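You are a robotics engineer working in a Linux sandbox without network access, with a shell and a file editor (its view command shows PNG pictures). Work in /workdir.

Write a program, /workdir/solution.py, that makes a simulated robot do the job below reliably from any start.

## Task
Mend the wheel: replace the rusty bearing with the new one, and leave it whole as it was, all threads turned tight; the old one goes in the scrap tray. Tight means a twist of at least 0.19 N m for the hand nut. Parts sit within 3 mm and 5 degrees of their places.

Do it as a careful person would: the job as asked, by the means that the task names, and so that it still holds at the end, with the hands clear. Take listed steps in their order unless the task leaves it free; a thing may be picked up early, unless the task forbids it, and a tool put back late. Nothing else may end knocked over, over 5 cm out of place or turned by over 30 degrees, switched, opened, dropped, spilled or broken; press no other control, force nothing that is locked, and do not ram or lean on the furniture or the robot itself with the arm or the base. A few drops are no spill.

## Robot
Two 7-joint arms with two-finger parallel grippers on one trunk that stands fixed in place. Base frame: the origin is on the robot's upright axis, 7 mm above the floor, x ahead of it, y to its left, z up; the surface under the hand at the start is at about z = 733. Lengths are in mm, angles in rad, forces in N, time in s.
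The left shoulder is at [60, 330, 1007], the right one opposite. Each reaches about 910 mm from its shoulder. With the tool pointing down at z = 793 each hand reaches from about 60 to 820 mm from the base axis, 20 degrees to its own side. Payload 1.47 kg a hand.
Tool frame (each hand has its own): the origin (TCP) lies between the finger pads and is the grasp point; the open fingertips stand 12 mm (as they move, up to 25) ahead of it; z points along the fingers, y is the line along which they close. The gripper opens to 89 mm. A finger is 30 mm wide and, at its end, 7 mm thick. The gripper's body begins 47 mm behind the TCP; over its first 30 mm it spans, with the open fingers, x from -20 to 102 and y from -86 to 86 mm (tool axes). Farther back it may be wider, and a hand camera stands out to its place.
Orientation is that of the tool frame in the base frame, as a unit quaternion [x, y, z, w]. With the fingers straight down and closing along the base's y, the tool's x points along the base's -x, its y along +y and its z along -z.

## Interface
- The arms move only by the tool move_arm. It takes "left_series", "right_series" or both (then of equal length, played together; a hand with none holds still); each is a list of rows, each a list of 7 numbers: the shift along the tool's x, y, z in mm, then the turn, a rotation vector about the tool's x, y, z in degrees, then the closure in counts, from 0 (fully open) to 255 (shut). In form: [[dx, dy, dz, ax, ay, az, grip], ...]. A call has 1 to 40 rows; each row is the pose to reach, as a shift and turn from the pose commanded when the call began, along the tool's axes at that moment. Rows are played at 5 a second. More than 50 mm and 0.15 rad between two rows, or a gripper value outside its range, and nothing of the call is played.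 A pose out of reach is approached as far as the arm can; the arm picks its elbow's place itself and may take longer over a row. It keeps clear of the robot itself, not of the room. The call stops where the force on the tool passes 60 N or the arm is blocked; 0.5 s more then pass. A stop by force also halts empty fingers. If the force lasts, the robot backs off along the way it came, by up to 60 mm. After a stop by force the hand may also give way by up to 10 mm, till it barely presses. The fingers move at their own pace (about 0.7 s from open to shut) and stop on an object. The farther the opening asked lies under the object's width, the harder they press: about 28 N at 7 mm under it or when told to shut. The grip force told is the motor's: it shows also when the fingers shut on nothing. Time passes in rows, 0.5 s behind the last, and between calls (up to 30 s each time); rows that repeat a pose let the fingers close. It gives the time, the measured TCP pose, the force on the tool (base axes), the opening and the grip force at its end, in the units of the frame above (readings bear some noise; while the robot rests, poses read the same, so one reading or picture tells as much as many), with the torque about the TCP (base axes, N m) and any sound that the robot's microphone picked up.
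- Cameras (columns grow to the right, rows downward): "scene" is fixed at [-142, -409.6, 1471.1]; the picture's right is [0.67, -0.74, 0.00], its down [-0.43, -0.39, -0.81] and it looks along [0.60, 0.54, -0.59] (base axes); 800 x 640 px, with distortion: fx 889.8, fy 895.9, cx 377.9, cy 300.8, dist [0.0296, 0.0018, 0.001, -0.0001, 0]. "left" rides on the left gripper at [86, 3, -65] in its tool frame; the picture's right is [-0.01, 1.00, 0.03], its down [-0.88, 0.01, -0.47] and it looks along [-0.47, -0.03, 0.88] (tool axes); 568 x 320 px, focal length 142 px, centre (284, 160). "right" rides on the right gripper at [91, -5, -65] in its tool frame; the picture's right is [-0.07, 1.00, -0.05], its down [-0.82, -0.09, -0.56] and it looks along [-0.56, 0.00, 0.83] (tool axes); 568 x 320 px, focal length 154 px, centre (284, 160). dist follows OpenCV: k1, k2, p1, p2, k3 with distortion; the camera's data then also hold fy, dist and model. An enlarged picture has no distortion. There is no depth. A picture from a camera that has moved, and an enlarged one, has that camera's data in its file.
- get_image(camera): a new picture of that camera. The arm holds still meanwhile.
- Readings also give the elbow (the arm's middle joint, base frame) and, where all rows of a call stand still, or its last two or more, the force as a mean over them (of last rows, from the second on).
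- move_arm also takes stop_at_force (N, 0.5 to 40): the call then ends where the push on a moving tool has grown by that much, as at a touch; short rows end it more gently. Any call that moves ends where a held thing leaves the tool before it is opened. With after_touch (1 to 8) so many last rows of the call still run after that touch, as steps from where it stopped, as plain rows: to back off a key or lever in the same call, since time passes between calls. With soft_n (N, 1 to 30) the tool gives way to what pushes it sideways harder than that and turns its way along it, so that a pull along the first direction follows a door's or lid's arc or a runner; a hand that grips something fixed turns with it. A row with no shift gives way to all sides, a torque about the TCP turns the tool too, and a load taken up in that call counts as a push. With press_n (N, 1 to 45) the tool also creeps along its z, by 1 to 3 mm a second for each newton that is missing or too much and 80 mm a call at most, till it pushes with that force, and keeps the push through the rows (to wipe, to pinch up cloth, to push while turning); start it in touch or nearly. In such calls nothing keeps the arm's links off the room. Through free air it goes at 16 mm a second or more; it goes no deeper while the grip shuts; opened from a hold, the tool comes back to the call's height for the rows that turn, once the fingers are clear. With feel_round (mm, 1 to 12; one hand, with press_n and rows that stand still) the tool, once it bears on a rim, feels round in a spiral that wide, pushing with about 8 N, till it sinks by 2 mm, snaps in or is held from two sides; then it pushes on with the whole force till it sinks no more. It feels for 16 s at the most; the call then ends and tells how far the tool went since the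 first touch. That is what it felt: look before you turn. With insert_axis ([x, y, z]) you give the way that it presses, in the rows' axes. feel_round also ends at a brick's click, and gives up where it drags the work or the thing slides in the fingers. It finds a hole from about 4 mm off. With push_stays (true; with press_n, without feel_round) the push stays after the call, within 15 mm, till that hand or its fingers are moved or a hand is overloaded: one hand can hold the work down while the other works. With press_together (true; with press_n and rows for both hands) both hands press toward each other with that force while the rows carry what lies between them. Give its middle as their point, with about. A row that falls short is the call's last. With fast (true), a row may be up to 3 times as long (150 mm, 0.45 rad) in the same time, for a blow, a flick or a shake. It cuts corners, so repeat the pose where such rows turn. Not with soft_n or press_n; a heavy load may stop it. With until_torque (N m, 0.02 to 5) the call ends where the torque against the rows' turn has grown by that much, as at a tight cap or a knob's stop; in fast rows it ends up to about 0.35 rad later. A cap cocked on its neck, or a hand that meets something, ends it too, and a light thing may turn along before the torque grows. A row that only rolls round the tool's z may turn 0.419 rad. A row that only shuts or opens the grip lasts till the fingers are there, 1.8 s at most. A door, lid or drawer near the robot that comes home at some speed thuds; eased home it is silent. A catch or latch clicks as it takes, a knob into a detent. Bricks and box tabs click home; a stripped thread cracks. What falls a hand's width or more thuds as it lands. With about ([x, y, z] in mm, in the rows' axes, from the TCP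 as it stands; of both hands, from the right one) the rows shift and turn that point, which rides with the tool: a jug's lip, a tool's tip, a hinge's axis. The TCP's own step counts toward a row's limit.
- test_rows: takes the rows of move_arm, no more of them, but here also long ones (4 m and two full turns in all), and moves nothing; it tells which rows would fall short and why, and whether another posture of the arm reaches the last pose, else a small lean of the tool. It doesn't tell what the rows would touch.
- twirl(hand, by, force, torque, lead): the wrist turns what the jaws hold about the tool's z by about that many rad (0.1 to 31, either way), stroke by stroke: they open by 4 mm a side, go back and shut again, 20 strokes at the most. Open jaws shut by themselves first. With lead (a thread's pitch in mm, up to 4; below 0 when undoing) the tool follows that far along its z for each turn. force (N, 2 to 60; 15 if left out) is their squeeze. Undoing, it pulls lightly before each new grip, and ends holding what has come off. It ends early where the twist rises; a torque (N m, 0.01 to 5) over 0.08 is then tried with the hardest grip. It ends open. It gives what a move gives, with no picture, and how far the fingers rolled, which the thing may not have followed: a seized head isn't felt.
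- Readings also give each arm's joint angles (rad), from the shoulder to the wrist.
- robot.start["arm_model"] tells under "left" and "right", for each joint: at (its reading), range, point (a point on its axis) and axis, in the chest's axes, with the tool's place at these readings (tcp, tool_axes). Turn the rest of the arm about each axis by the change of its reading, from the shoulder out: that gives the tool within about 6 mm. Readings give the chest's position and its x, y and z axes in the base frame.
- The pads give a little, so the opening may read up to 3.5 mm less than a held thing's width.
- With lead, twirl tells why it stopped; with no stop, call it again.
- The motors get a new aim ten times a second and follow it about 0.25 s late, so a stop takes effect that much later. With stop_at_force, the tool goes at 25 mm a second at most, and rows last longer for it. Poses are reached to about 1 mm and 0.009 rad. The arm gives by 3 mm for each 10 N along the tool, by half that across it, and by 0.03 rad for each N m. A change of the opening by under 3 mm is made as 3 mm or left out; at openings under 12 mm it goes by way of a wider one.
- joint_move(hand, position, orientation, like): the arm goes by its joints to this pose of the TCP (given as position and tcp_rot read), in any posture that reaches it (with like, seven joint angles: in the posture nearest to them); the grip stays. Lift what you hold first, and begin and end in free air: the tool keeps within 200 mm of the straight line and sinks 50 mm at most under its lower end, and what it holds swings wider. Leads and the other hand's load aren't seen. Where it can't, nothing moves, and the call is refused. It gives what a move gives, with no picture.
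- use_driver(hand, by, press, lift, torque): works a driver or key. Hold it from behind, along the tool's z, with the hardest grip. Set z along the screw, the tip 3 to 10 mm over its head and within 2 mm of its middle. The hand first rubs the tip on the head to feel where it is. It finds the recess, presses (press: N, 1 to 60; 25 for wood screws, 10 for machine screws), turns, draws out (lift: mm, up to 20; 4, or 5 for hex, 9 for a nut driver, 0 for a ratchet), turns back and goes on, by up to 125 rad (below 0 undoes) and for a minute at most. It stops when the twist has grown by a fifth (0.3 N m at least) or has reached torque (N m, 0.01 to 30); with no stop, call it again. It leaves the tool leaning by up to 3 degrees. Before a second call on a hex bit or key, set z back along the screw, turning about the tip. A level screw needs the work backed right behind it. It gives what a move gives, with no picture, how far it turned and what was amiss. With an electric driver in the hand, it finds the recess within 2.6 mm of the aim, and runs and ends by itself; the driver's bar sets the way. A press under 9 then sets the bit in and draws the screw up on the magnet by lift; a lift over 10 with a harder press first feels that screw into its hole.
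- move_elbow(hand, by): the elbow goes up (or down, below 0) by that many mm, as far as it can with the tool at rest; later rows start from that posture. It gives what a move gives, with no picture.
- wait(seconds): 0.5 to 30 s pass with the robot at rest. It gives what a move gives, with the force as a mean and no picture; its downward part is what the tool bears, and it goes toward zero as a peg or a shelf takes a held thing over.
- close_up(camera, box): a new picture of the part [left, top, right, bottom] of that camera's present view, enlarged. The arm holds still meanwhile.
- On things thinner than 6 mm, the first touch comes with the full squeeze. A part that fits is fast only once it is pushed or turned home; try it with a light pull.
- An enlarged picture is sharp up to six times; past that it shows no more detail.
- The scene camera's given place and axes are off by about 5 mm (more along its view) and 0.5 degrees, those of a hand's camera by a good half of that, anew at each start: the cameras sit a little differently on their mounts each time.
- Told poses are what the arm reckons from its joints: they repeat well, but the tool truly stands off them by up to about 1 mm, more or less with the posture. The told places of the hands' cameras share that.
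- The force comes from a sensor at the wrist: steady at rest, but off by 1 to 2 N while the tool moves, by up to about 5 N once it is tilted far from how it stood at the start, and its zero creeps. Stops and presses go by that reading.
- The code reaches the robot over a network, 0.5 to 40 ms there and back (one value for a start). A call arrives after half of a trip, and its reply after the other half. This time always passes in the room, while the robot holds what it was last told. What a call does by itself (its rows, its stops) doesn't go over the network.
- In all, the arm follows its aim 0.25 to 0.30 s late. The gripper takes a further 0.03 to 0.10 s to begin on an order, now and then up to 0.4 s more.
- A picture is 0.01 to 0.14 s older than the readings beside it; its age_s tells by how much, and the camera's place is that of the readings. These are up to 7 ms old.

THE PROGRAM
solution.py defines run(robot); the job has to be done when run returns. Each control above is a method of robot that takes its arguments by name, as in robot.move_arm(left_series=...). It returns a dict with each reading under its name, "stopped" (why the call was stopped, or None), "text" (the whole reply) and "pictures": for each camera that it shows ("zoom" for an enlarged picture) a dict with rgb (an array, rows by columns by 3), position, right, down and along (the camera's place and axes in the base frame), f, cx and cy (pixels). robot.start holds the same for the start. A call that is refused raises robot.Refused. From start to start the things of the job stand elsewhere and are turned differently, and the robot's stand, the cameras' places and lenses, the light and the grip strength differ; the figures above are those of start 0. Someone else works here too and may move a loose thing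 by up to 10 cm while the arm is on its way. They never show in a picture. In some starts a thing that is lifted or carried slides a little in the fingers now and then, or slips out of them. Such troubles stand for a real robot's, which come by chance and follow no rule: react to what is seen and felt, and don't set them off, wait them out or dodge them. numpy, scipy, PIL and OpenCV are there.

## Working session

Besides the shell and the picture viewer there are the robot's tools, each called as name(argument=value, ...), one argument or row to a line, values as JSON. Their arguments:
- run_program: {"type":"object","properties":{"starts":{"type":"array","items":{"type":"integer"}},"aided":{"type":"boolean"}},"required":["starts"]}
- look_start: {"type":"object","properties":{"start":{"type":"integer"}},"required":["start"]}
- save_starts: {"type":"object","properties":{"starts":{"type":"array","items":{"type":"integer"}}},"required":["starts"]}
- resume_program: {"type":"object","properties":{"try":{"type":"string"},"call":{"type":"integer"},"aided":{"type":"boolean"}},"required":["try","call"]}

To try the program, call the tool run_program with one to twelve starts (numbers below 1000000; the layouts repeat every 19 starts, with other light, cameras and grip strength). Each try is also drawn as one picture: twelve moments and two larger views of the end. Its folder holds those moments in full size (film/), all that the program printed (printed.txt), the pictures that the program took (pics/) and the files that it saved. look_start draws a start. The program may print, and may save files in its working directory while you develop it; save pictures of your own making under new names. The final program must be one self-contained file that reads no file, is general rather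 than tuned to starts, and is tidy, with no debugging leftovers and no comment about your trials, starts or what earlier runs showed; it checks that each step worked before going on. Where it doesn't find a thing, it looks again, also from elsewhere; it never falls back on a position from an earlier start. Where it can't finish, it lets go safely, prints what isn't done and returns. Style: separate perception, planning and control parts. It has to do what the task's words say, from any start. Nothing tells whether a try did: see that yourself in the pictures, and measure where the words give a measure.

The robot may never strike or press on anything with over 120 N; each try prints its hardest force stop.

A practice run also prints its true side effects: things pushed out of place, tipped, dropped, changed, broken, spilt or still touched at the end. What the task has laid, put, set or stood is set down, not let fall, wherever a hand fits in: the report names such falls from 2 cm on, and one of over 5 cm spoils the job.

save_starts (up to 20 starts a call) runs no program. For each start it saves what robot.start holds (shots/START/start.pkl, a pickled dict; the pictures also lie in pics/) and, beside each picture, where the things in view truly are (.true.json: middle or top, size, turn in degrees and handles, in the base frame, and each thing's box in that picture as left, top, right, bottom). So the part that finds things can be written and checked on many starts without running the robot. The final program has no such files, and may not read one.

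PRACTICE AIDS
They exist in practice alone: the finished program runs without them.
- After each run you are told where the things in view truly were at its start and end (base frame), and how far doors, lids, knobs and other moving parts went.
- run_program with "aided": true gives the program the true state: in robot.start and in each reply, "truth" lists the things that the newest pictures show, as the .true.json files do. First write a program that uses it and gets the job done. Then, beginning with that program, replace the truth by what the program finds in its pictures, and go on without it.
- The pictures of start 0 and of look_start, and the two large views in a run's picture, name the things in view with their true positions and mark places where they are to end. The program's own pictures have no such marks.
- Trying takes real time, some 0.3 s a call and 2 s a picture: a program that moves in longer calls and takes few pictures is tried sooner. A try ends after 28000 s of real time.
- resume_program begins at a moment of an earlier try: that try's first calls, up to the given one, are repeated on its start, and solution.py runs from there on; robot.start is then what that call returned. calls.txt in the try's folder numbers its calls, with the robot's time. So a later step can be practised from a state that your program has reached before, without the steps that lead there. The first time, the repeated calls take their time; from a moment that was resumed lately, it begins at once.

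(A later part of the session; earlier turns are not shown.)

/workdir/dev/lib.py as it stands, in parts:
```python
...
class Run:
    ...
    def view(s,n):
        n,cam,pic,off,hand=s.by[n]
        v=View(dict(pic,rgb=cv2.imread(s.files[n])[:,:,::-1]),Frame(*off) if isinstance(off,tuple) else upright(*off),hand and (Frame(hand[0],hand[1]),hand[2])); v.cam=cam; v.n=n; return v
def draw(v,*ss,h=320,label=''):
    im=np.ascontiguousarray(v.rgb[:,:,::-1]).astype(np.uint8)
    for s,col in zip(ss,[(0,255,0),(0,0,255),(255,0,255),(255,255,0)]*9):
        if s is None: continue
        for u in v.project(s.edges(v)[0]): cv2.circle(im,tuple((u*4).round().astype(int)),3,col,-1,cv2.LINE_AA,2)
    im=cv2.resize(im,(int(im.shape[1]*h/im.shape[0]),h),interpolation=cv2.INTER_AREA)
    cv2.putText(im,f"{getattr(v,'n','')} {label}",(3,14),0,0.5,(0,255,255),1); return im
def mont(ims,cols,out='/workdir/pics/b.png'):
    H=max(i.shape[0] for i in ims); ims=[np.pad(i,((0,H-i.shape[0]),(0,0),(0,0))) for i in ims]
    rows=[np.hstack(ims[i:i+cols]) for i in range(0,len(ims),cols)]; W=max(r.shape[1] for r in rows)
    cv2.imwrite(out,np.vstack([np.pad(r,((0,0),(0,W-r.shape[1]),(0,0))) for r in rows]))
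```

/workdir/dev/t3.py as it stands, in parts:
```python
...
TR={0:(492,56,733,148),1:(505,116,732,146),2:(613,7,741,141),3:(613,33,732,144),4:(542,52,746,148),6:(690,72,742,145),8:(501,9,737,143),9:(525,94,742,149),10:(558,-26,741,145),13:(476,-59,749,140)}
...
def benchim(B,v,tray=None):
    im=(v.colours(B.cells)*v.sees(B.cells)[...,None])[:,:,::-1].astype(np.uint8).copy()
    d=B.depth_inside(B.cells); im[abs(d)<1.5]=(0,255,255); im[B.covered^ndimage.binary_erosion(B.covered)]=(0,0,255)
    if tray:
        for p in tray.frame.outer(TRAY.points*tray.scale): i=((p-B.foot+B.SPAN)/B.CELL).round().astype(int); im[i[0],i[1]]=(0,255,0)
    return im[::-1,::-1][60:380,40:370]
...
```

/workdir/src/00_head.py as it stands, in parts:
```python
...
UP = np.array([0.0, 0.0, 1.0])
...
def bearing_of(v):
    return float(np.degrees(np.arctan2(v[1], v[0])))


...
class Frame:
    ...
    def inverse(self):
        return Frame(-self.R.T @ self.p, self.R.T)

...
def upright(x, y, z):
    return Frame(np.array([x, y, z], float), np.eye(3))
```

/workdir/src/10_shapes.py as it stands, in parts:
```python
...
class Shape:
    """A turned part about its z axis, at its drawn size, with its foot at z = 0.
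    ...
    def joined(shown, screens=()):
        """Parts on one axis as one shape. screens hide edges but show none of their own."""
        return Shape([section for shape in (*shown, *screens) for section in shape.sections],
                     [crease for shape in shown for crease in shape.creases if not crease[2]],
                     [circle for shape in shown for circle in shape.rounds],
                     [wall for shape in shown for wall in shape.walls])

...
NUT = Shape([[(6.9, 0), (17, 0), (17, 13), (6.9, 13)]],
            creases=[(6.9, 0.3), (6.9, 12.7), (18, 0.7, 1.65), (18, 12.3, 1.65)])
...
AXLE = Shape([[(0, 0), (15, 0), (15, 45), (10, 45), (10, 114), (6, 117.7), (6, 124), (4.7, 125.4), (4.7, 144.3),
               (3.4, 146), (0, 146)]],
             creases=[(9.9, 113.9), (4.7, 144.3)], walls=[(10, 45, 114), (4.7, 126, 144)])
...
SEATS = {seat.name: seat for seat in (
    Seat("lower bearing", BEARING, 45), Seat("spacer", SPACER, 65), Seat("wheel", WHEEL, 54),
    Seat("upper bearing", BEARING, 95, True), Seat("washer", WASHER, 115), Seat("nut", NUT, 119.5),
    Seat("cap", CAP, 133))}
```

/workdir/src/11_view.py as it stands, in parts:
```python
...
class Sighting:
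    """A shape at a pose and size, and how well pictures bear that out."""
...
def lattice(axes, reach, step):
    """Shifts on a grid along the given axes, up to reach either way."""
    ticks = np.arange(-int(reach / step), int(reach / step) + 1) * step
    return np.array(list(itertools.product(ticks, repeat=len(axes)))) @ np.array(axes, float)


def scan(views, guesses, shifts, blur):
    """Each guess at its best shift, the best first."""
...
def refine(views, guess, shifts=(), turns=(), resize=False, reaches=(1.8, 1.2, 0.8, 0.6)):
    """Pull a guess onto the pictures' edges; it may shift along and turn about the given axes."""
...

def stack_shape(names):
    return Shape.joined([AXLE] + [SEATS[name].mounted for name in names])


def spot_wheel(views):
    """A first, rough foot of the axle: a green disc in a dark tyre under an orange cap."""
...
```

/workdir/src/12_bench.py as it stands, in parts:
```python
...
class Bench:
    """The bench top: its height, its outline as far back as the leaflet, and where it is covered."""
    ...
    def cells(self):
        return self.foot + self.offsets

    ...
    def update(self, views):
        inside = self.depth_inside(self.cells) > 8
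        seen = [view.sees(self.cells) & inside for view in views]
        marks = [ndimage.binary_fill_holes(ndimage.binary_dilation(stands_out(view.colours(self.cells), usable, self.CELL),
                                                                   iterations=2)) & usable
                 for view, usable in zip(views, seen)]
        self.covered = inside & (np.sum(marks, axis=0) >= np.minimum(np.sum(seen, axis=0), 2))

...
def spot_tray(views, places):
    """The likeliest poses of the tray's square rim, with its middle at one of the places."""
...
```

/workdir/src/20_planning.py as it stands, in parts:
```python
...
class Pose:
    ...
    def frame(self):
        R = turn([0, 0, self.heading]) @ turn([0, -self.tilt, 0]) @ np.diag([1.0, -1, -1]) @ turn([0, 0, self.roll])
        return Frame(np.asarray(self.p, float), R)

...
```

View /workdir/start0/pics/000_scene.png

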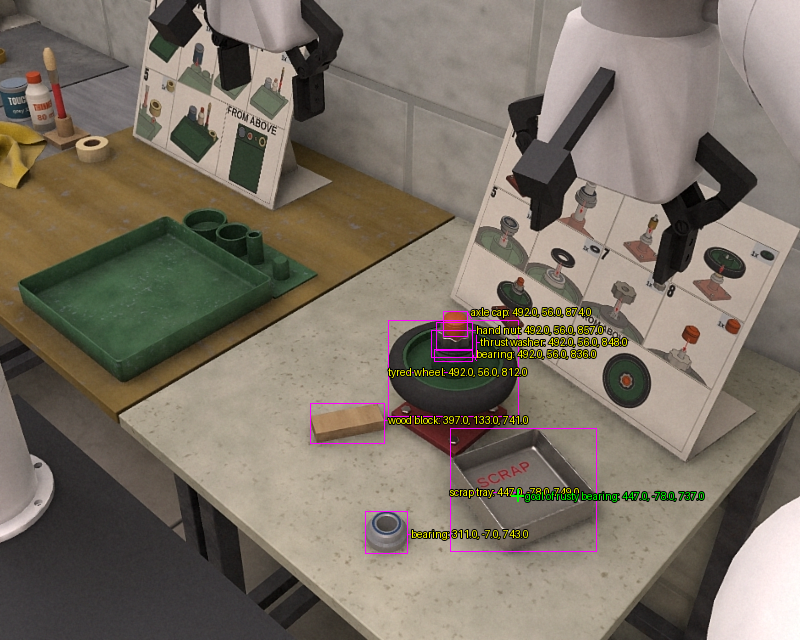

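run_program(
  starts=[0,1,2,3,4,6,8,9,13,14,16,18],
)

```text
start 0: the program ran to its end; ended at 11 s after 18 calls; force stops 0; side effects: none; picture: runs/010_start0/film.png
truly, at the start (base frame, mm): bearing middle [311.0, -7.0, 743.0], turned 160.0 degrees; tyred wheel middle [492.0, 56.0, 812.0], turned -91.0 degrees; bearing middle [492.0, 56.0, 836.0], turned -91.0 degrees; thrust washer middle [492.0, 56.0, 848.0], turned -91.0 degrees; hand nut middle [492.0, 56.0, 857.0], turned -91.0 degrees; axle cap middle [492.0, 56.0, 874.0], turned -91.0 degrees; scrap tray top [447.0, -78.0, 737.0], turned -22.0 degrees; wood block middle [397.0, 133.0, 741.0], turned -122.0 degrees; scrap tray middle [447.0, -78.0, 749.0], turned -22.0 degrees
truly, at the end (base frame, mm): bearing middle [311.0, -7.0, 743.0], turned 160.0 degrees; tyred wheel middle [492.0, 56.0, 812.0], turned -91.0 degrees; bearing middle [492.0, 56.0, 836.0], turned -91.0 degrees; thrust washer middle [492.0, 56.0, 848.0], turned -91.0 degrees; hand nut middle [492.0, 56.0, 857.0], turned -91.0 degrees; axle cap middle [492.0, 56.0, 874.0], turned -91.0 degrees; scrap tray top [447.0, -78.0, 737.0], turned -22.0 degrees; scrap tray middle [447.0, -78.0, 749.0], turned -22.0 degrees; wood block middle [397.0, 133.0, 741.0], turned -122.0 degrees; touch-up caddy middle [431.0, 512.0, 759.0], turned -91.0 degrees; leaflet middle [713.0, -3.0, 868.0], turned -100.0 degrees

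start 1: the program ran to its end; ended at 11 s after 18 calls; force stops 0; side effects: none; picture: runs/010_start1/film.png
truly, at the start (base frame, mm): tyred wheel middle [505.0, 116.0, 810.0], turned -96.0 degrees; bearing middle [361.0, -77.0, 742.0], turned 98.0 degrees; thrust washer middle [505.0, 116.0, 846.0], turned -96.0 degrees; hand nut middle [505.0, 116.0, 855.0], turned -96.0 degrees; axle cap middle [505.0, 116.0, 871.0], turned -96.0 degrees; rusty bearing middle [505.0, 116.0, 834.0], turned -96.0 degrees; scrap tray top [464.0, -34.0, 736.0], turned 1.0 degrees; scrap tray middle [464.0, -34.0, 748.0], turned 1.0 degrees; wood block middle [385.0, 271.0, 739.0], turned -148.0 degrees; leaflet middle [747.0, 55.0, 882.0], turned -90.0 degrees
truly, at the end (base frame, mm): tyred wheel middle [505.0, 116.0, 810.0], turned -96.0 degrees; bearing middle [361.0, -77.0, 742.0], turned 98.0 degrees; thrust washer middle [505.0, 116.0, 846.0], turned -96.0 degrees; hand nut middle [505.0, 116.0, 855.0], turned -96.0 degrees; axle cap middle [505.0, 116.0, 871.0], turned -96.0 degrees; rusty bearing middle [505.0, 116.0, 834.0], turned -96.0 degrees; scrap tray top [464.0, -34.0, 736.0], turned 1.0 degrees; wood block middle [385.0, 271.0, 739.0], turned -148.0 degrees; scrap tray middle [464.0, -34.0, 748.0], turned 1.0 degrees; touch-up caddy middle [512.0, 583.0, 756.0], turned -110.0 degrees; leaflet middle [747.0, 55.0, 882.0], turned -90.0 degrees

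start 2: the program ran to its end; ended at 12 s after 19 calls; force stops 0; side effects: none; picture: runs/010_start2/film.png
truly, at the start (base frame, mm): tyred wheel middle [613.0, 7.0, 816.0], turned -134.0 degrees; bearing middle [438.0, 132.0, 751.0], turned 46.0 degrees; thrust washer middle [613.0, 7.0, 851.0], turned -134.0 degrees; hand nut middle [613.0, 7.0, 860.0], turned 11.0 degrees; axle cap middle [613.0, 7.0, 876.0], turned -134.0 degrees; rusty bearing middle [613.0, 7.0, 840.0], turned -134.0 degrees; scrap tray top [542.0, -107.0, 745.0], turned 19.0 degrees; scrap tray middle [542.0, -107.0, 755.0], turned 19.0 degrees; leaflet middle [769.0, -207.0, 880.0], turned -130.0 degrees
truly, at the end (base frame, mm):

start 3: the program ran to its end; ended at 12 s after 18 calls; force stops 0; side effects: none; picture: runs/010_start3/film.png
truly, at the start (base frame, mm): bearing middle [390.0, -25.0, 742.0], turned 157.0 degrees; tyred wheel middle [613.0, 33.0, 809.0], turned -133.0 degrees; bearing middle [613.0, 33.0, 833.0], turned -133.0 degrees; thrust washer middle [613.0, 33.0, 844.0], turned -133.0 degrees; hand nut middle [613.0, 33.0, 854.0], turned 49.0 degrees; axle cap middle [613.0, 33.0, 870.0], turned -133.0 degrees; scrap tray top [516.0, 100.0, 736.0], turned -51.0 degrees; scrap tray middle [516.0, 100.0, 748.0], turned -51.0 degrees
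truly, at the end (base frame, mm): bearing middle [390.0, -25.0, 742.0], turned 157.0 degrees; tyred wheel middle [613.0, 33.0, 809.0], turned -133.0 degrees; bearing middle [613.0, 33.0, 833.0], turned -133.0 degrees; thrust washer middle [613.0, 33.0, 844.0], turned -133.0 degrees; hand nut middle [613.0, 33.0, 854.0], turned 49.0 degrees; axle cap middle [613.0, 33.0, 870.0], turned -133.0 degrees; scrap tray top [516.0, 100.0, 736.0], turned -51.0 degrees; scrap tray middle [516.0, 100.0, 748.0], turned -51.0 degrees; wood block middle [642.0, 154.0, 739.0], turned -169.0 degrees; leaflet middle [785.0, -116.0, 868.0], turned -117.0 degrees

start 4: the program ran to its end; ended at 11 s after 18 calls; force stops 0; side effects: none; picture: runs/010_start4/film.png
truly, at the start (base frame, mm): bearing middle [658.0, -30.0, 756.0], turned 81.0 degrees; tyred wheel middle [542.0, 52.0, 825.0], turned -92.0 degrees; bearing middle [542.0, 52.0, 849.0], turned -92.0 degrees; thrust washer middle [542.0, 52.0, 861.0], turned -92.0 degrees; hand nut middle [542.0, 52.0, 870.0], turned -92.0 degrees; axle cap middle [542.0, 52.0, 887.0], turned -92.0 degrees; scrap tray top [408.0, 23.0, 750.0], turned 142.0 degrees; wood block middle [445.0, 209.0, 754.0], turned -132.0 degrees; scrap tray middle [408.0, 23.0, 761.0], turned 142.0 degrees
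truly, at the end (base frame, mm): bearing middle [658.0, -30.0, 756.0], turned 81.0 degrees; tyred wheel middle [542.0, 52.0, 825.0], turned -92.0 degrees; bearing middle [542.0, 52.0, 849.0], turned -92.0 degrees; thrust washer middle [542.0, 52.0, 861.0], turned -92.0 degrees; hand nut middle [542.0, 52.0, 870.0], turned -92.0 degrees; axle cap middle [542.0, 52.0, 887.0], turned -92.0 degrees; scrap tray top [408.0, 23.0, 750.0], turned 142.0 degrees; wood block middle [445.0, 209.0, 754.0], turned -132.0 degrees; scrap tray middle [408.0, 23.0, 761.0], turned 142.0 degrees; touch-up caddy middle [494.0, 545.0, 769.0], turned -120.0 degrees

start 6: the program ran to its end; ended at 12 s after 18 calls; force stops 0; side effects: none; picture: runs/010_start6/film.png
truly, at the start (base frame, mm): bearing middle [512.0, 58.0, 752.0], turned 39.0 degrees; tyred wheel middle [690.0, 72.0, 820.0], turned -89.0 degrees; bearing middle [690.0, 72.0, 844.0], turned -89.0 degrees; thrust washer middle [690.0, 72.0, 856.0], turned -89.0 degrees; hand nut middle [690.0, 72.0, 865.0], turned 47.0 degrees; axle cap middle [690.0, 72.0, 881.0], turned -89.0 degrees; scrap tray top [720.0, -71.0, 746.0], turned -26.0 degrees
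truly, at the end (base frame, mm): bearing middle [512.0, 58.0, 752.0], turned 39.0 degrees; tyred wheel middle [690.0, 72.0, 820.0], turned -89.0 degrees; bearing middle [690.0, 72.0, 844.0], turned -89.0 degrees; thrust washer middle [690.0, 72.0, 856.0], turned -89.0 degrees; hand nut middle [690.0, 72.0, 865.0], turned 47.0 degrees; axle cap middle [690.0, 72.0, 881.0], turned -89.0 degrees; scrap tray top [720.0, -71.0, 746.0], turned -26.0 degrees; wood block middle [612.0, 163.0, 750.0], turned -144.0 degrees; scrap tray middle [720.0, -71.0, 758.0], turned -26.0 degrees; touch-up caddy middle [646.0, 559.0, 766.0], turned -95.0 degrees; leaflet middle [937.0, 60.0, 897.0], turned -87.0 degrees

start 8: the program ran to its end; ended at 11 s after 17 calls; force stops 0; side effects: none; picture: runs/010_start8/film.png
truly, at the start (base frame, mm): tyred wheel middle [501.0, 9.0, 813.0], turned -86.0 degrees; bearing middle [298.0, -112.0, 746.0], turned -54.0 degrees; thrust washer middle [501.0, 9.0, 848.0], turned -86.0 degrees; hand nut middle [501.0, 9.0, 857.0], turned -86.0 degrees; axle cap middle [501.0, 9.0, 873.0], turned -86.0 degrees; scrap tray top [496.0, -147.0, 740.0], turned -37.0 degrees; wood block middle [428.0, 100.0, 744.0], turned -105.0 degrees; scrap tray middle [496.0, -147.0, 751.0], turned -37.0 degrees
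truly, at the end (base frame, mm): tyred wheel middle [501.0, 9.0, 813.0], turned -86.0 degrees; bearing middle [298.0, -112.0, 746.0], turned -54.0 degrees; thrust washer middle [501.0, 9.0, 848.0], turned -86.0 degrees; hand nut middle [501.0, 9.0, 857.0], turned -86.0 degrees; axle cap middle [501.0, 9.0, 873.0], turned -86.0 degrees; scrap tray top [496.0, -147.0, 740.0], turned -37.0 degrees; wood block middle [428.0, 100.0, 744.0], turned -105.0 degrees; scrap tray middle [496.0, -147.0, 751.0], turned -37.0 degrees; touch-up caddy middle [389.0, 473.0, 760.0], turned -87.0 degrees

start 9: the program ran to its end; ended at 12 s after 18 calls; force stops 0; side effects: none; picture: runs/010_start9/film.png
truly, at the start (base frame, mm): bearing middle [438.0, -41.0, 752.0], turned 160.0 degrees; tyred wheel middle [525.0, 94.0, 821.0], turned -87.0 degrees; bearing middle [525.0, 94.0, 846.0], turned -87.0 degrees; thrust washer middle [525.0, 94.0, 858.0], turned -87.0 degrees; hand nut middle [525.0, 94.0, 867.0], turned -87.0 degrees; axle cap middle [525.0, 94.0, 884.0], turned -87.0 degrees; scrap tray top [559.0, -20.0, 746.0], turned -177.0 degrees; wood block middle [367.0, 216.0, 750.0], turned -132.0 degrees; leaflet middle [728.0, 105.0, 886.0], turned -88.0 degrees; scrap tray middle [559.0, -20.0, 757.0], turned -177.0 degrees
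truly, at the end (base frame, mm): bearing middle [438.0, -41.0, 752.0], turned 160.0 degrees; tyred wheel middle [525.0, 94.0, 821.0], turned -87.0 degrees; bearing middle [525.0, 94.0, 846.0], turned -87.0 degrees; thrust washer middle [525.0, 94.0, 858.0], turned -87.0 degrees; hand nut middle [525.0, 94.0, 867.0], turned -87.0 degrees; axle cap middle [525.0, 94.0, 884.0], turned -87.0 degrees; scrap tray top [559.0, -20.0, 746.0], turned -177.0 degrees; wood block middle [367.0, 216.0, 750.0], turned -132.0 degrees; scrap tray middle [559.0, -20.0, 757.0], turned -177.0 degrees; touch-up caddy middle [457.0, 552.0, 768.0], turned -81.0 degrees; leaflet middle [728.0, 105.0, 886.0], turned -88.0 degrees

start 13: the program ran to its end; ended at 12 s after 18 calls; force stops 0; side effects: none; picture: runs/010_start13/film.png
truly, at the start (base frame, mm): 
truly, at the end (base frame, mm):

start 14: the program ran to its end; ended at 11 s after 17 calls; force stops 0; side effects: none; picture: runs/010_start14/film.png
truly, at the start (base frame, mm): tyred wheel middle [494.0, -10.0, 818.0], turned -95.0 degrees; bearing middle [316.0, -115.0, 749.0], turned 50.0 degrees; thrust washer middle [494.0, -10.0, 855.0], turned -95.0 degrees; hand nut middle [494.0, -10.0, 864.0], turned -95.0 degrees; axle cap middle [494.0, -10.0, 881.0], turned -95.0 degrees; scrap tray top [486.0, -137.0, 744.0], turned 78.0 degrees; wood block middle [355.0, 88.0, 756.0], turned 86.0 degrees; scrap tray middle [486.0, -137.0, 756.0], turned 78.0 degrees; leaflet middle [687.0, -79.0, 873.0], turned -91.0 degrees
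truly, at the end (base frame, mm): tyred wheel middle [494.0, -10.0, 818.0], turned -95.0 degrees; bearing middle [316.0, -115.0, 749.0], turned 50.0 degrees; thrust washer middle [494.0, -10.0, 855.0], turned -95.0 degrees; hand nut middle [494.0, -10.0, 864.0], turned -95.0 degrees; axle cap middle [494.0, -10.0, 881.0], turned -95.0 degrees; scrap tray top [486.0, -137.0, 744.0], turned 78.0 degrees; wood block middle [355.0, 88.0, 756.0], turned 86.0 degrees; scrap tray middle [486.0, -137.0, 756.0], turned 78.0 degrees; touch-up caddy middle [479.0, 420.0, 764.0], turned -103.0 degrees; leaflet middle [687.0, -79.0, 873.0], turned -91.0 degrees

start 16: the program ran to its end; ended at 12 s after 18 calls; force stops 0; side effects: none; picture: runs/010_start16/film.png
truly, at the start (base frame, mm): tyred wheel middle [588.0, 45.0, 815.0], turned -129.0 degrees; bearing middle [490.0, 136.0, 750.0], turned 76.0 degrees; thrust washer middle [588.0, 45.0, 850.0], turned -129.0 degrees; hand nut middle [588.0, 45.0, 858.0], turned -129.0 degrees; axle cap middle [588.0, 45.0, 874.0], turned -129.0 degrees; scrap tray top [434.0, -57.0, 745.0], turned 104.0 degrees; scrap tray middle [434.0, -57.0, 755.0], turned 104.0 degrees; light switch rocker middle [737.0, -352.0, 1194.0], turned to 7.0 degrees (shut -7.0, open 7.0)
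truly, at the end (base frame, mm): tyred wheel middle [588.0, 45.0, 815.0], turned -129.0 degrees; bearing middle [490.0, 136.0, 750.0], turned 76.0 degrees; thrust washer middle [588.0, 45.0, 850.0], turned -129.0 degrees; hand nut middle [588.0, 45.0, 858.0], turned -129.0 degrees; axle cap middle [588.0, 45.0, 874.0], turned -129.0 degrees; rusty bearing middle [588.0, 45.0, 839.0], turned -129.0 degrees; scrap tray top [434.0, -57.0, 745.0], turned 104.0 degrees; scrap tray middle [434.0, -57.0, 755.0], turned 104.0 degrees; wood block middle [586.0, 247.0, 748.0], turned -178.0 degrees; leaflet middle [758.0, -117.0, 888.0], turned -128.0 degrees; light switch rocker middle [737.0, -352.0, 1194.0], turned to 7.0 degrees (shut -7.0, open 7.0)
truly, parts that move: light switch rocker turns from -7 (shut) to 7 (open) degrees: 7 at the start, 7 to 7 on the way, 7 at the end

start 18: the program ran to its end; ended at 12 s after 19 calls; force stops 0; side effects: none; picture: runs/010_start18/film.png
truly, at the start (base frame, mm): tyred wheel middle [618.0, 8.0, 818.0], turned -128.0 degrees; bearing middle [423.0, -59.0, 750.0], turned 102.0 degrees; thrust washer middle [618.0, 8.0, 854.0], turned -128.0 degrees; hand nut middle [618.0, 8.0, 863.0], turned -128.0 degrees; axle cap middle [618.0, 8.0, 879.0], turned -128.0 degrees; rusty bearing middle [618.0, 8.0, 842.0], turned -128.0 degrees; scrap tray top [497.0, -151.0, 744.0], turned -115.0 degrees; scrap tray middle [497.0, -151.0, 755.0], turned -115.0 degrees
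truly, at the end (base frame, mm): tyred wheel middle [618.0, 8.0, 818.0], turned -128.0 degrees; bearing middle [423.0, -59.0, 750.0], turned 102.0 degrees; thrust washer middle [618.0, 8.0, 854.0], turned -128.0 degrees; hand nut middle [618.0, 8.0, 863.0], turned -128.0 degrees; axle cap middle [618.0, 8.0, 879.0], turned -128.0 degrees; rusty bearing middle [618.0, 8.0, 842.0], turned -128.0 degrees; scrap tray top [497.0, -151.0, 744.0], turned -115.0 degrees; scrap tray middle [497.0, -151.0, 755.0], turned -115.0 degrees; wood block middle [638.0, 159.0, 749.0], turned -104.0 degrees; leaflet middle [785.0, -111.0, 892.0], turned -117.0 degrees
```

```bash
cd /workdir && cat dev/t3.py && cat dev/t1.py && python -c "
exec(open('dev/lib.py').read())
r=Run('010_start4'); print([(m[0],m[1],round(m[2]['f'])) for m in r.meta])
ims=[]
for s in (4,6,8,13):
    r=Run(f'010_start{s}'); ns=[m[0] for m in r.meta][-6:-3]
    ims+=[draw(r.view(n),h=260) for n in ns]
mont(ims,3)
"
```

```text
exec(open('/workdir/dev/lib.py').read())
TR={0:(492,56,733,148),1:(505,116,732,146),2:(613,7,741,141),3:(613,33,732,144),4:(542,52,746,148),6:(690,72,742,145),8:(501,9,737,143),9:(525,94,742,149),10:(558,-26,741,145),13:(476,-59,749,140)}
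ims=[]
def benchim(B,v,tray=None):
    im=(v.colours(B.cells)*v.sees(B.cells)[...,None])[:,:,::-1].astype(np.uint8).copy()
    d=B.depth_inside(B.cells); im[abs(d)<1.5]=(0,255,255); im[B.covered^ndimage.binary_erosion(B.covered)]=(0,0,255)
    if tray:
        for p in tray.frame.outer(TRAY.points*tray.scale): i=((p-B.foot+B.SPAN)/B.CELL).round().astype(int); im[i[0],i[1]]=(0,255,0)
    return im[::-1,::-1][60:380,40:370]
if __name__=='__main__':
  for s,t in TR.items():
    R=Run(f'009_start{s}'); V=[R.view(R.meta[i][0]) for i in (7,12,-1)]; t0=time.time()
    B=Bench(V,t[:3]); t1=time.time()
    m=(ndimage.uniform_filter(B.covered.astype(float),44)>.25)&(np.linalg.norm(B.offsets,axis=2)>90)
    tr=spot_tray(V,B.cells[::2,::2][m[::2,::2]]+30*UP)[0]
    print(s,[(round(bearing_of(n)),float(d)) for n,d in B.sides],tr.frame.p,tr.scale,round(tr.score,2),round(t1-t0,1),round(time.time()-t1,1))
    ims.append(benchim(B,V[2],tr))
  mont(ims,5)
exec(open('/workdir/dev/lib.py').read())
TR={0:(492,56,733,148),1:(505,116,732,146),2:(613,7,741,141),3:(613,33,732,144),4:(542,52,746,148),6:(690,72,742,145),8:(501,9,737,143),9:(525,94,742,149),10:(558,-26,741,145),13:(476,-59,749,140)}
ims=[]
shape=stack_shape(SEATS)
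for s,t in TR.items():
    R=Run(f'009_start{s}'); V=[R.view(m[0]) for m in R.meta]
    foot=spot_wheel(V[4:7]); t0=time.time()
    far=[V[11],V[16]]
    g=scan(far,[Sighting(shape,upright(*foot),k) for k in (.9,.95,1.0)],lattice(np.eye(3),30,3),1.6)[0]
    g=refine(far,g,np.eye(3),resize=True,reaches=(4,2.5,1.5,1.2))
    print(s,'far',g.frame.p-t[:3],round(g.scale*150-t[3],1),round(g.score,2),round(time.time()-t0,1))
    for cam in('left','right'):
        near=[v for v in V[17:] if v.cam==cam][1::2]
        if not near: continue
        h=refine(near,g,np.eye(3),resize=True,reaches=(3,1.8,1.2,.8,.6))
        each=[refine([v],h,np.eye(3)) for v in near]
        print('    ',cam,h.frame.p-t[:3],round(h.scale*150-t[3],1),round(h.score,2),*[(e.frame.p-h.frame.p)@v.hand[0].R for e,v in zip(each,near)])
        if cam=='left' and s in(0,2,13): ims+= [draw(far[0],g),draw(near[0],h)]
mont(ims,2)
[(1, 'scene', 773), (2, 'left', 156), (3, 'right', 150), (6, 'left', 156), (7, 'left', 675), (8, 'left', 657), (10, 'right', 150), (11, 'right', 657), (12, 'right', 657), (13, 'left', 156), (14, 'right', 150), (15, 'scene', 773), (16, 'left', 495), (17, 'right', 500), (18, 'scene', 3081)]
```

View /workdir/pics/b.png

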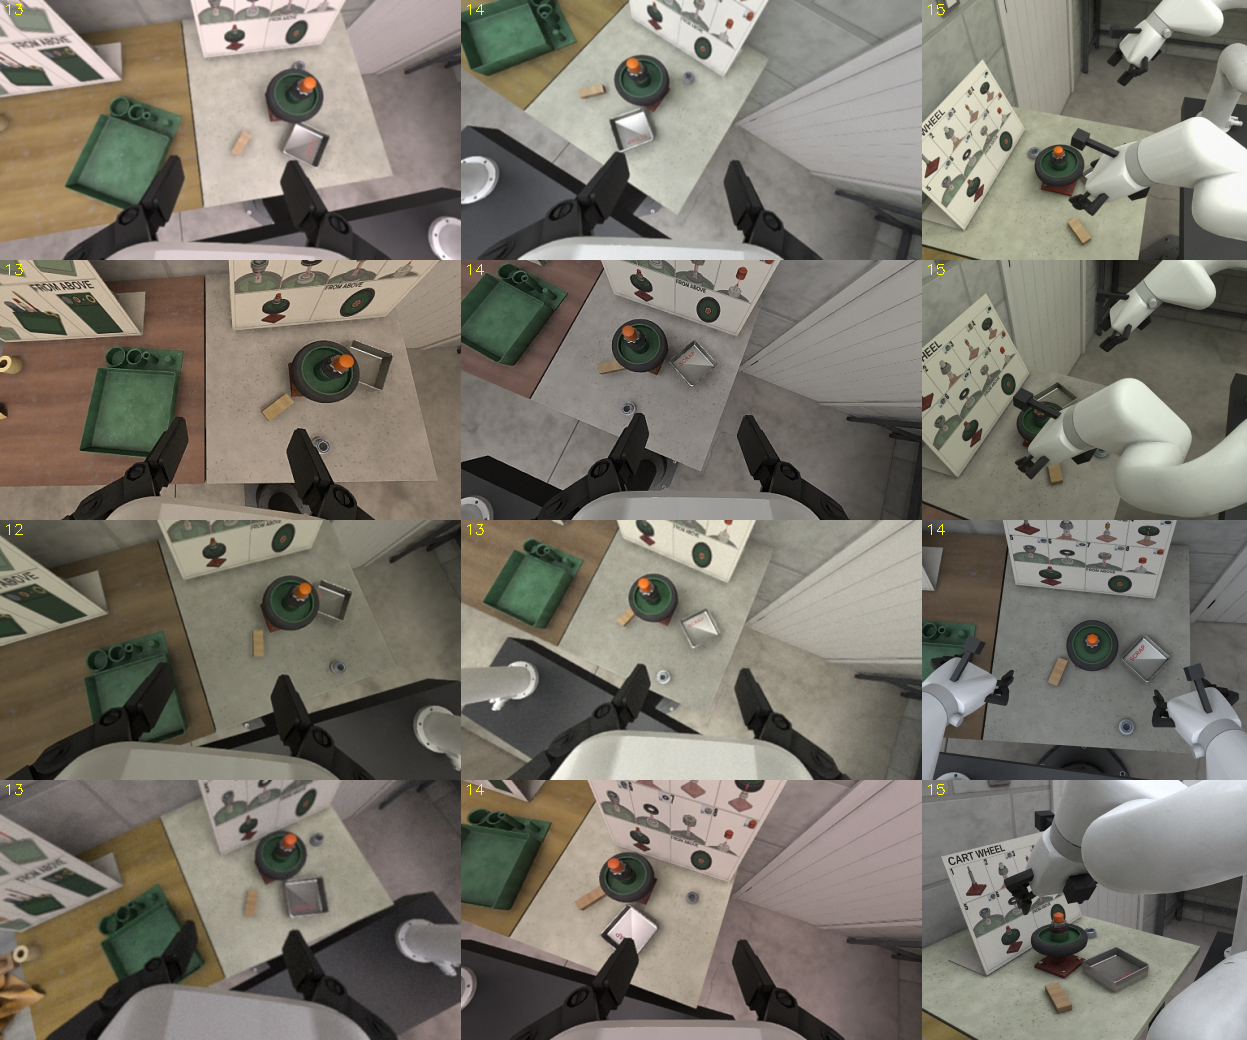

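```bash
cd /workdir && cat > dev/t4.py <<'EOF'
exec(open('/workdir/dev/t3.py').read().split("if __name__")[0])
TR.update({14:(494,-10,739.5,147),16:(588,45,741,140),18:(618,8,740.5,145)})
shape=stack_shape(SEATS)
for s in (0,1,2,3,4,6,8,9,13,14,16,18):
    t=TR[s]; R=Run(f'010_start{s}'); V=[R.view(m[0]) for m in R.meta]; t0=time.time()
    foot=spot_wheel(V[:3]); far=V[-3:-1]
    g=scan(far,[Sighting(shape,upright(*foot),k) for k in (.9,.95,1.0)],lattice(np.eye(3),30,3),1.6)[0]
    g=refine(far,g,np.eye(3),resize=True,reaches=(4,2.5,1.5,1.2))
    W=V[-6:-4]
    B=Bench(W,g.frame.p); t1=time.time()
    m=(ndimage.uniform_filter(B.covered.astype(float),44)>.25)&(np.linalg.norm(B.offsets,axis=2)>90)
    tr=spot_tray(W,B.cells[::2,::2][m[::2,::2]]+30*UP)[0]
    print(s,foot-t[:3],g.frame.p-t[:3],round(g.scale*150-t[3],1),round(g.score,2),[(round(bearing_of(n)),int(d)) for n,d in B.sides],tr.frame.p.round(),tr.scale,round(tr.score,2),round(t1-t0,1),round(time.time()-t1,1))
    ims.append(benchim(B,W[1],tr)[:,:]) 
mont(ims,4)
EOF
python dev/t4.py
```

```text
0 [  3.  -2. -11.] [ 1.1  -0.36 -1.98] 0.6 0.82 [(89, 282), (179, 265), (-91, 285), (-10, 157)] [443. -79. 761.] 101 0.65 4.9 0.7
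1 [-3. -6.  7.] [ 0.02  1.6  -1.87] 1.3 0.71 [(84, 287), (174, 265), (-96, 282), (0, 150)] [460. -32. 760.] 109 0.72 4.7 0.7
2 [  8.   5. -19.] [-1.31  0.26  1.5 ] -0.0 0.83 [(46, 282), (136, 265), (-134, 282), (-41, 185)] [ 542. -108.  772.] 109 0.69 4.8 0.8
3 [  8.   0. -10.] [ 0.72  1.71 -1.67] 0.8 0.83 [(48, 285), (138, 265), (-132, 285), (-28, 152)] [519. 100. 760.] 101 0.7 4.7 1.0
4 [ 2. -5. -7.] [-0.77  1.75  2.04] -0.5 0.86 [(88, 282), (178, 262), (-92, 280), (-3, 180)] [411.  24. 778.] 101 0.8 4.8 0.6
6 [ 15.   3. -20.] [-0.54 -0.58 -1.47] 1.1 0.85 [(91, 285), (-179, 265), (-89, 285), (3, 155)] [714. -79. 771.] 101 0.46 4.6 0.7
8 [  1.   3. -15.] [-0.01 -0.02  0.3 ] 0.2 0.84 [(93, 282), (-177, 307), (-87, 285), (0, 187)] [ 491. -141.  767.] 101 0.55 4.6 0.5
9 [-2.  2. -3.] [-0.65 -0.61 -1.13] 0.5 0.86 [(93, 282), (-177, 262), (-87, 282), (2, 132)] [559. -22. 771.] 101 0.6 4.5 0.7
13 [  5.   1. -27.] [ 0.4   1.86 -1.86] 0.9 0.7 [(85, 287), (175, 265), (-95, 282), (-3, 112)] [336. -92. 777.] 109 0.69 4.6 0.7
14 [ 1.   1.  -0.5] [ 1.62  1.56 -2.82] 2.7 0.66 [(85, 285), (175, 267), (-95, 285), (-2, 125)] [ 481. -143.  767.] 101 0.65 4.8 0.5
16 [  5.  -5. -19.] [-0.86 -0.77 -0.82] 0.2 0.84 [(50, 282), (140, 265), (-130, 282), (-38, 157)] [437. -56. 770.] 101 0.68 4.9 0.9
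18 [-4.  -3.  -1.5] [-1.95 -0.88  0.09] 0.2 0.83 [(52, 280), (142, 265), (-128, 285), (-27, 125)] [ 496. -148.  771.] 101 0.78 4.8 1.3
```

View /workdir/pics/b.png

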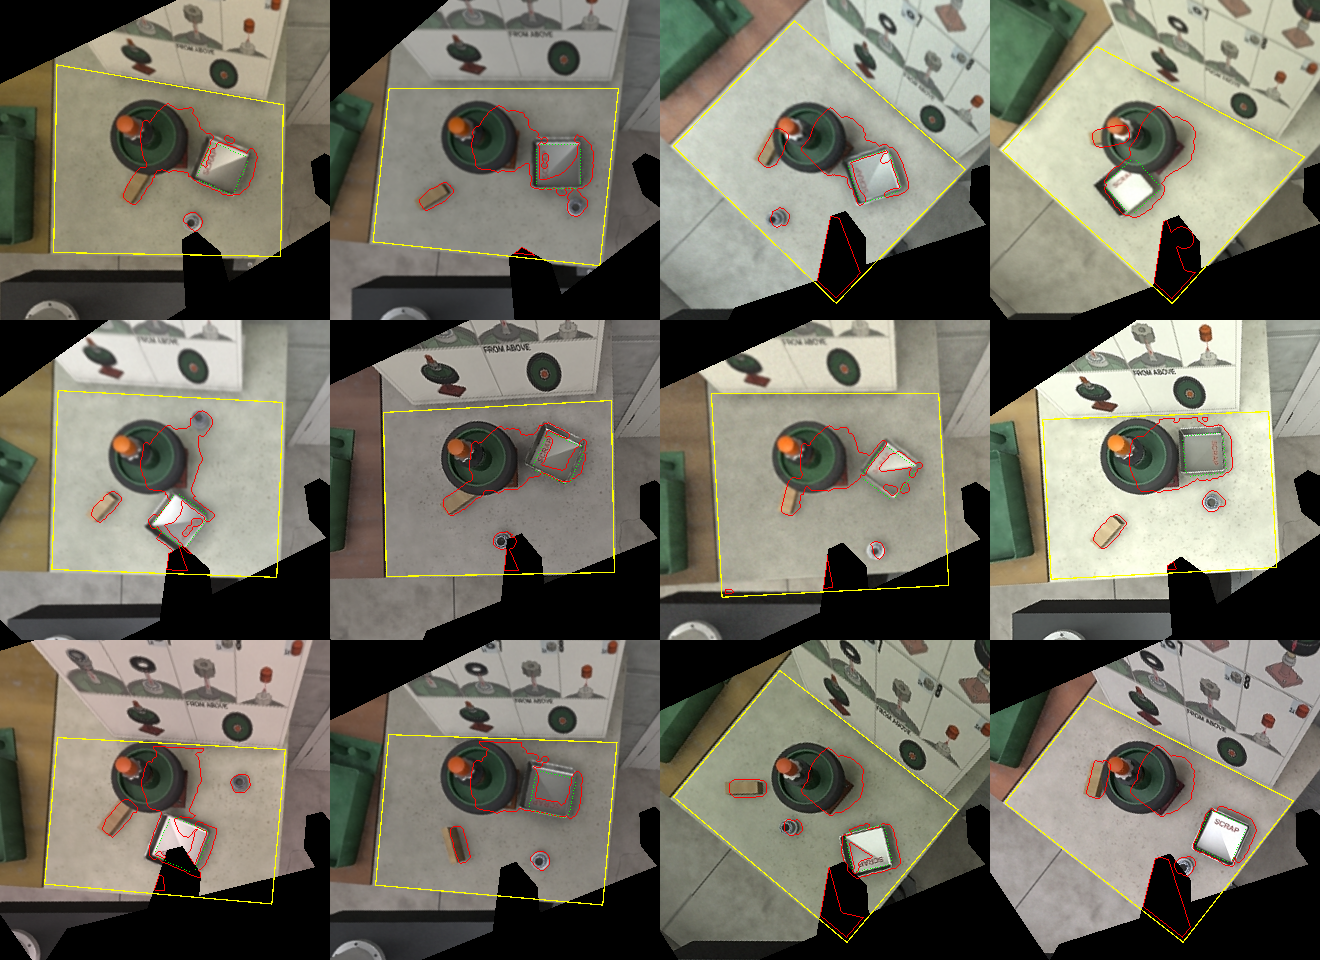

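```bash
cd /workdir && python - <<'EOF'
import re
p='src/12_bench.py'; s=open(p).read()
s=s.replace("self.covered = inside & (np.sum(marks, axis=0) >= np.minimum(np.sum(seen, axis=0), 2))","self.covered = inside & (np.sum(marks, axis=0) >= 0.6 * np.sum(seen, axis=0))")
open(p,'w').write(s)
p='src/10_shapes.py'; s=open(p).read()
s=s.replace("[crease for shape in shown for crease in shape.creases if not crease[2]]","[crease for shape in shown for crease in shape.creases]")
s=s.rstrip('\n')+'''
WHOLE_STACK = Shape.joined([AXLE] + [seat.mounted for seat in SEATS.values() if seat.shape is not NUT],
                           screens=[SEATS["nut"].mounted])


'''
open(p,'w').write(s)
p='src/11_view.py'; s=open(p).read()
s=s.replace('''def stack_shape(names):
    return Shape.joined([AXLE] + [SEATS[name].mounted for name in names])


''','')
open(p,'w').write(s)
p='dev/t4.py'; s=open(p).read()
s=s.replace("shape=stack_shape(SEATS)","shape=WHOLE_STACK").replace("W=V[-6:-4]","W=V[-6:-4]+V[:3]\n    for a,b in((V[1],W[0]),(V[2],W[1])): a.frame=a.told@b.told.inverse()@b.frame")
s=s.replace("benchim(B,W[1],tr)[:,:]","cv2.resize(benchim(B,W[3],tr),None,fx=.8,fy=.8,interpolation=cv2.INTER_AREA)").replace("foot-t[:3],g.frame.p-t[:3],round(g.scale*150-t[3],1),round(g.score,2),","")
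open(p,'w').write(s)
EOF
python dev/t4.py
```

```text
0 [(89, 282), (179, 265), (-91, 285), (-10, 155)] [448. -79. 761.] 109 0.65 7.9 2.7
1 [(84, 280), (174, 262), (-96, 285), (0, 152)] [465. -37. 760.] 109 0.62 7.6 2.7
2 [(46, 277), (136, 262), (-134, 280), (-40, 172)] [ 537. -103.  772.] 101 0.66 7.5 2.5
3 [(47, 282), (137, 262), (-133, 285), (-29, 155)] [519. 100. 760.] 101 0.71 7.7 2.2
4 [(88, 277), (178, 262), (-92, 282), (-4, 182)] [406.  24. 778.] 101 0.72 7.7 2.3
6 [(91, 282), (-179, 265), (-89, 282), (4, 160)] [714. -74. 771.] 109 0.44 7.4 2.3
8 [(93, 282), (-177, 265), (-87, 285), (2, 172)] [ 491. -141.  767.] 101 0.59 7.6 2.0
9 [(93, 282), (-177, 262), (-87, 282), (2, 132)] [559. -22. 771.] 101 0.59 7.2 2.6
13 [(85, 282), (175, 265), (-95, 285), (-4, 112)] [336. -92. 777.] 109 0.69 7.2 2.6
14 [(85, 285), (175, 265), (-95, 285), (-1, 125)] [ 486. -143.  767.] 109 0.62 7.5 2.4
16 [(51, 282), (141, 262), (-129, 280), (-38, 155)] [432. -56. 770.] 101 0.66 7.8 2.2
18 [(52, 280), (142, 262), (-128, 282), (-28, 122)] [ 491. -148.  771.] 109 0.7 7.4 2.4
```

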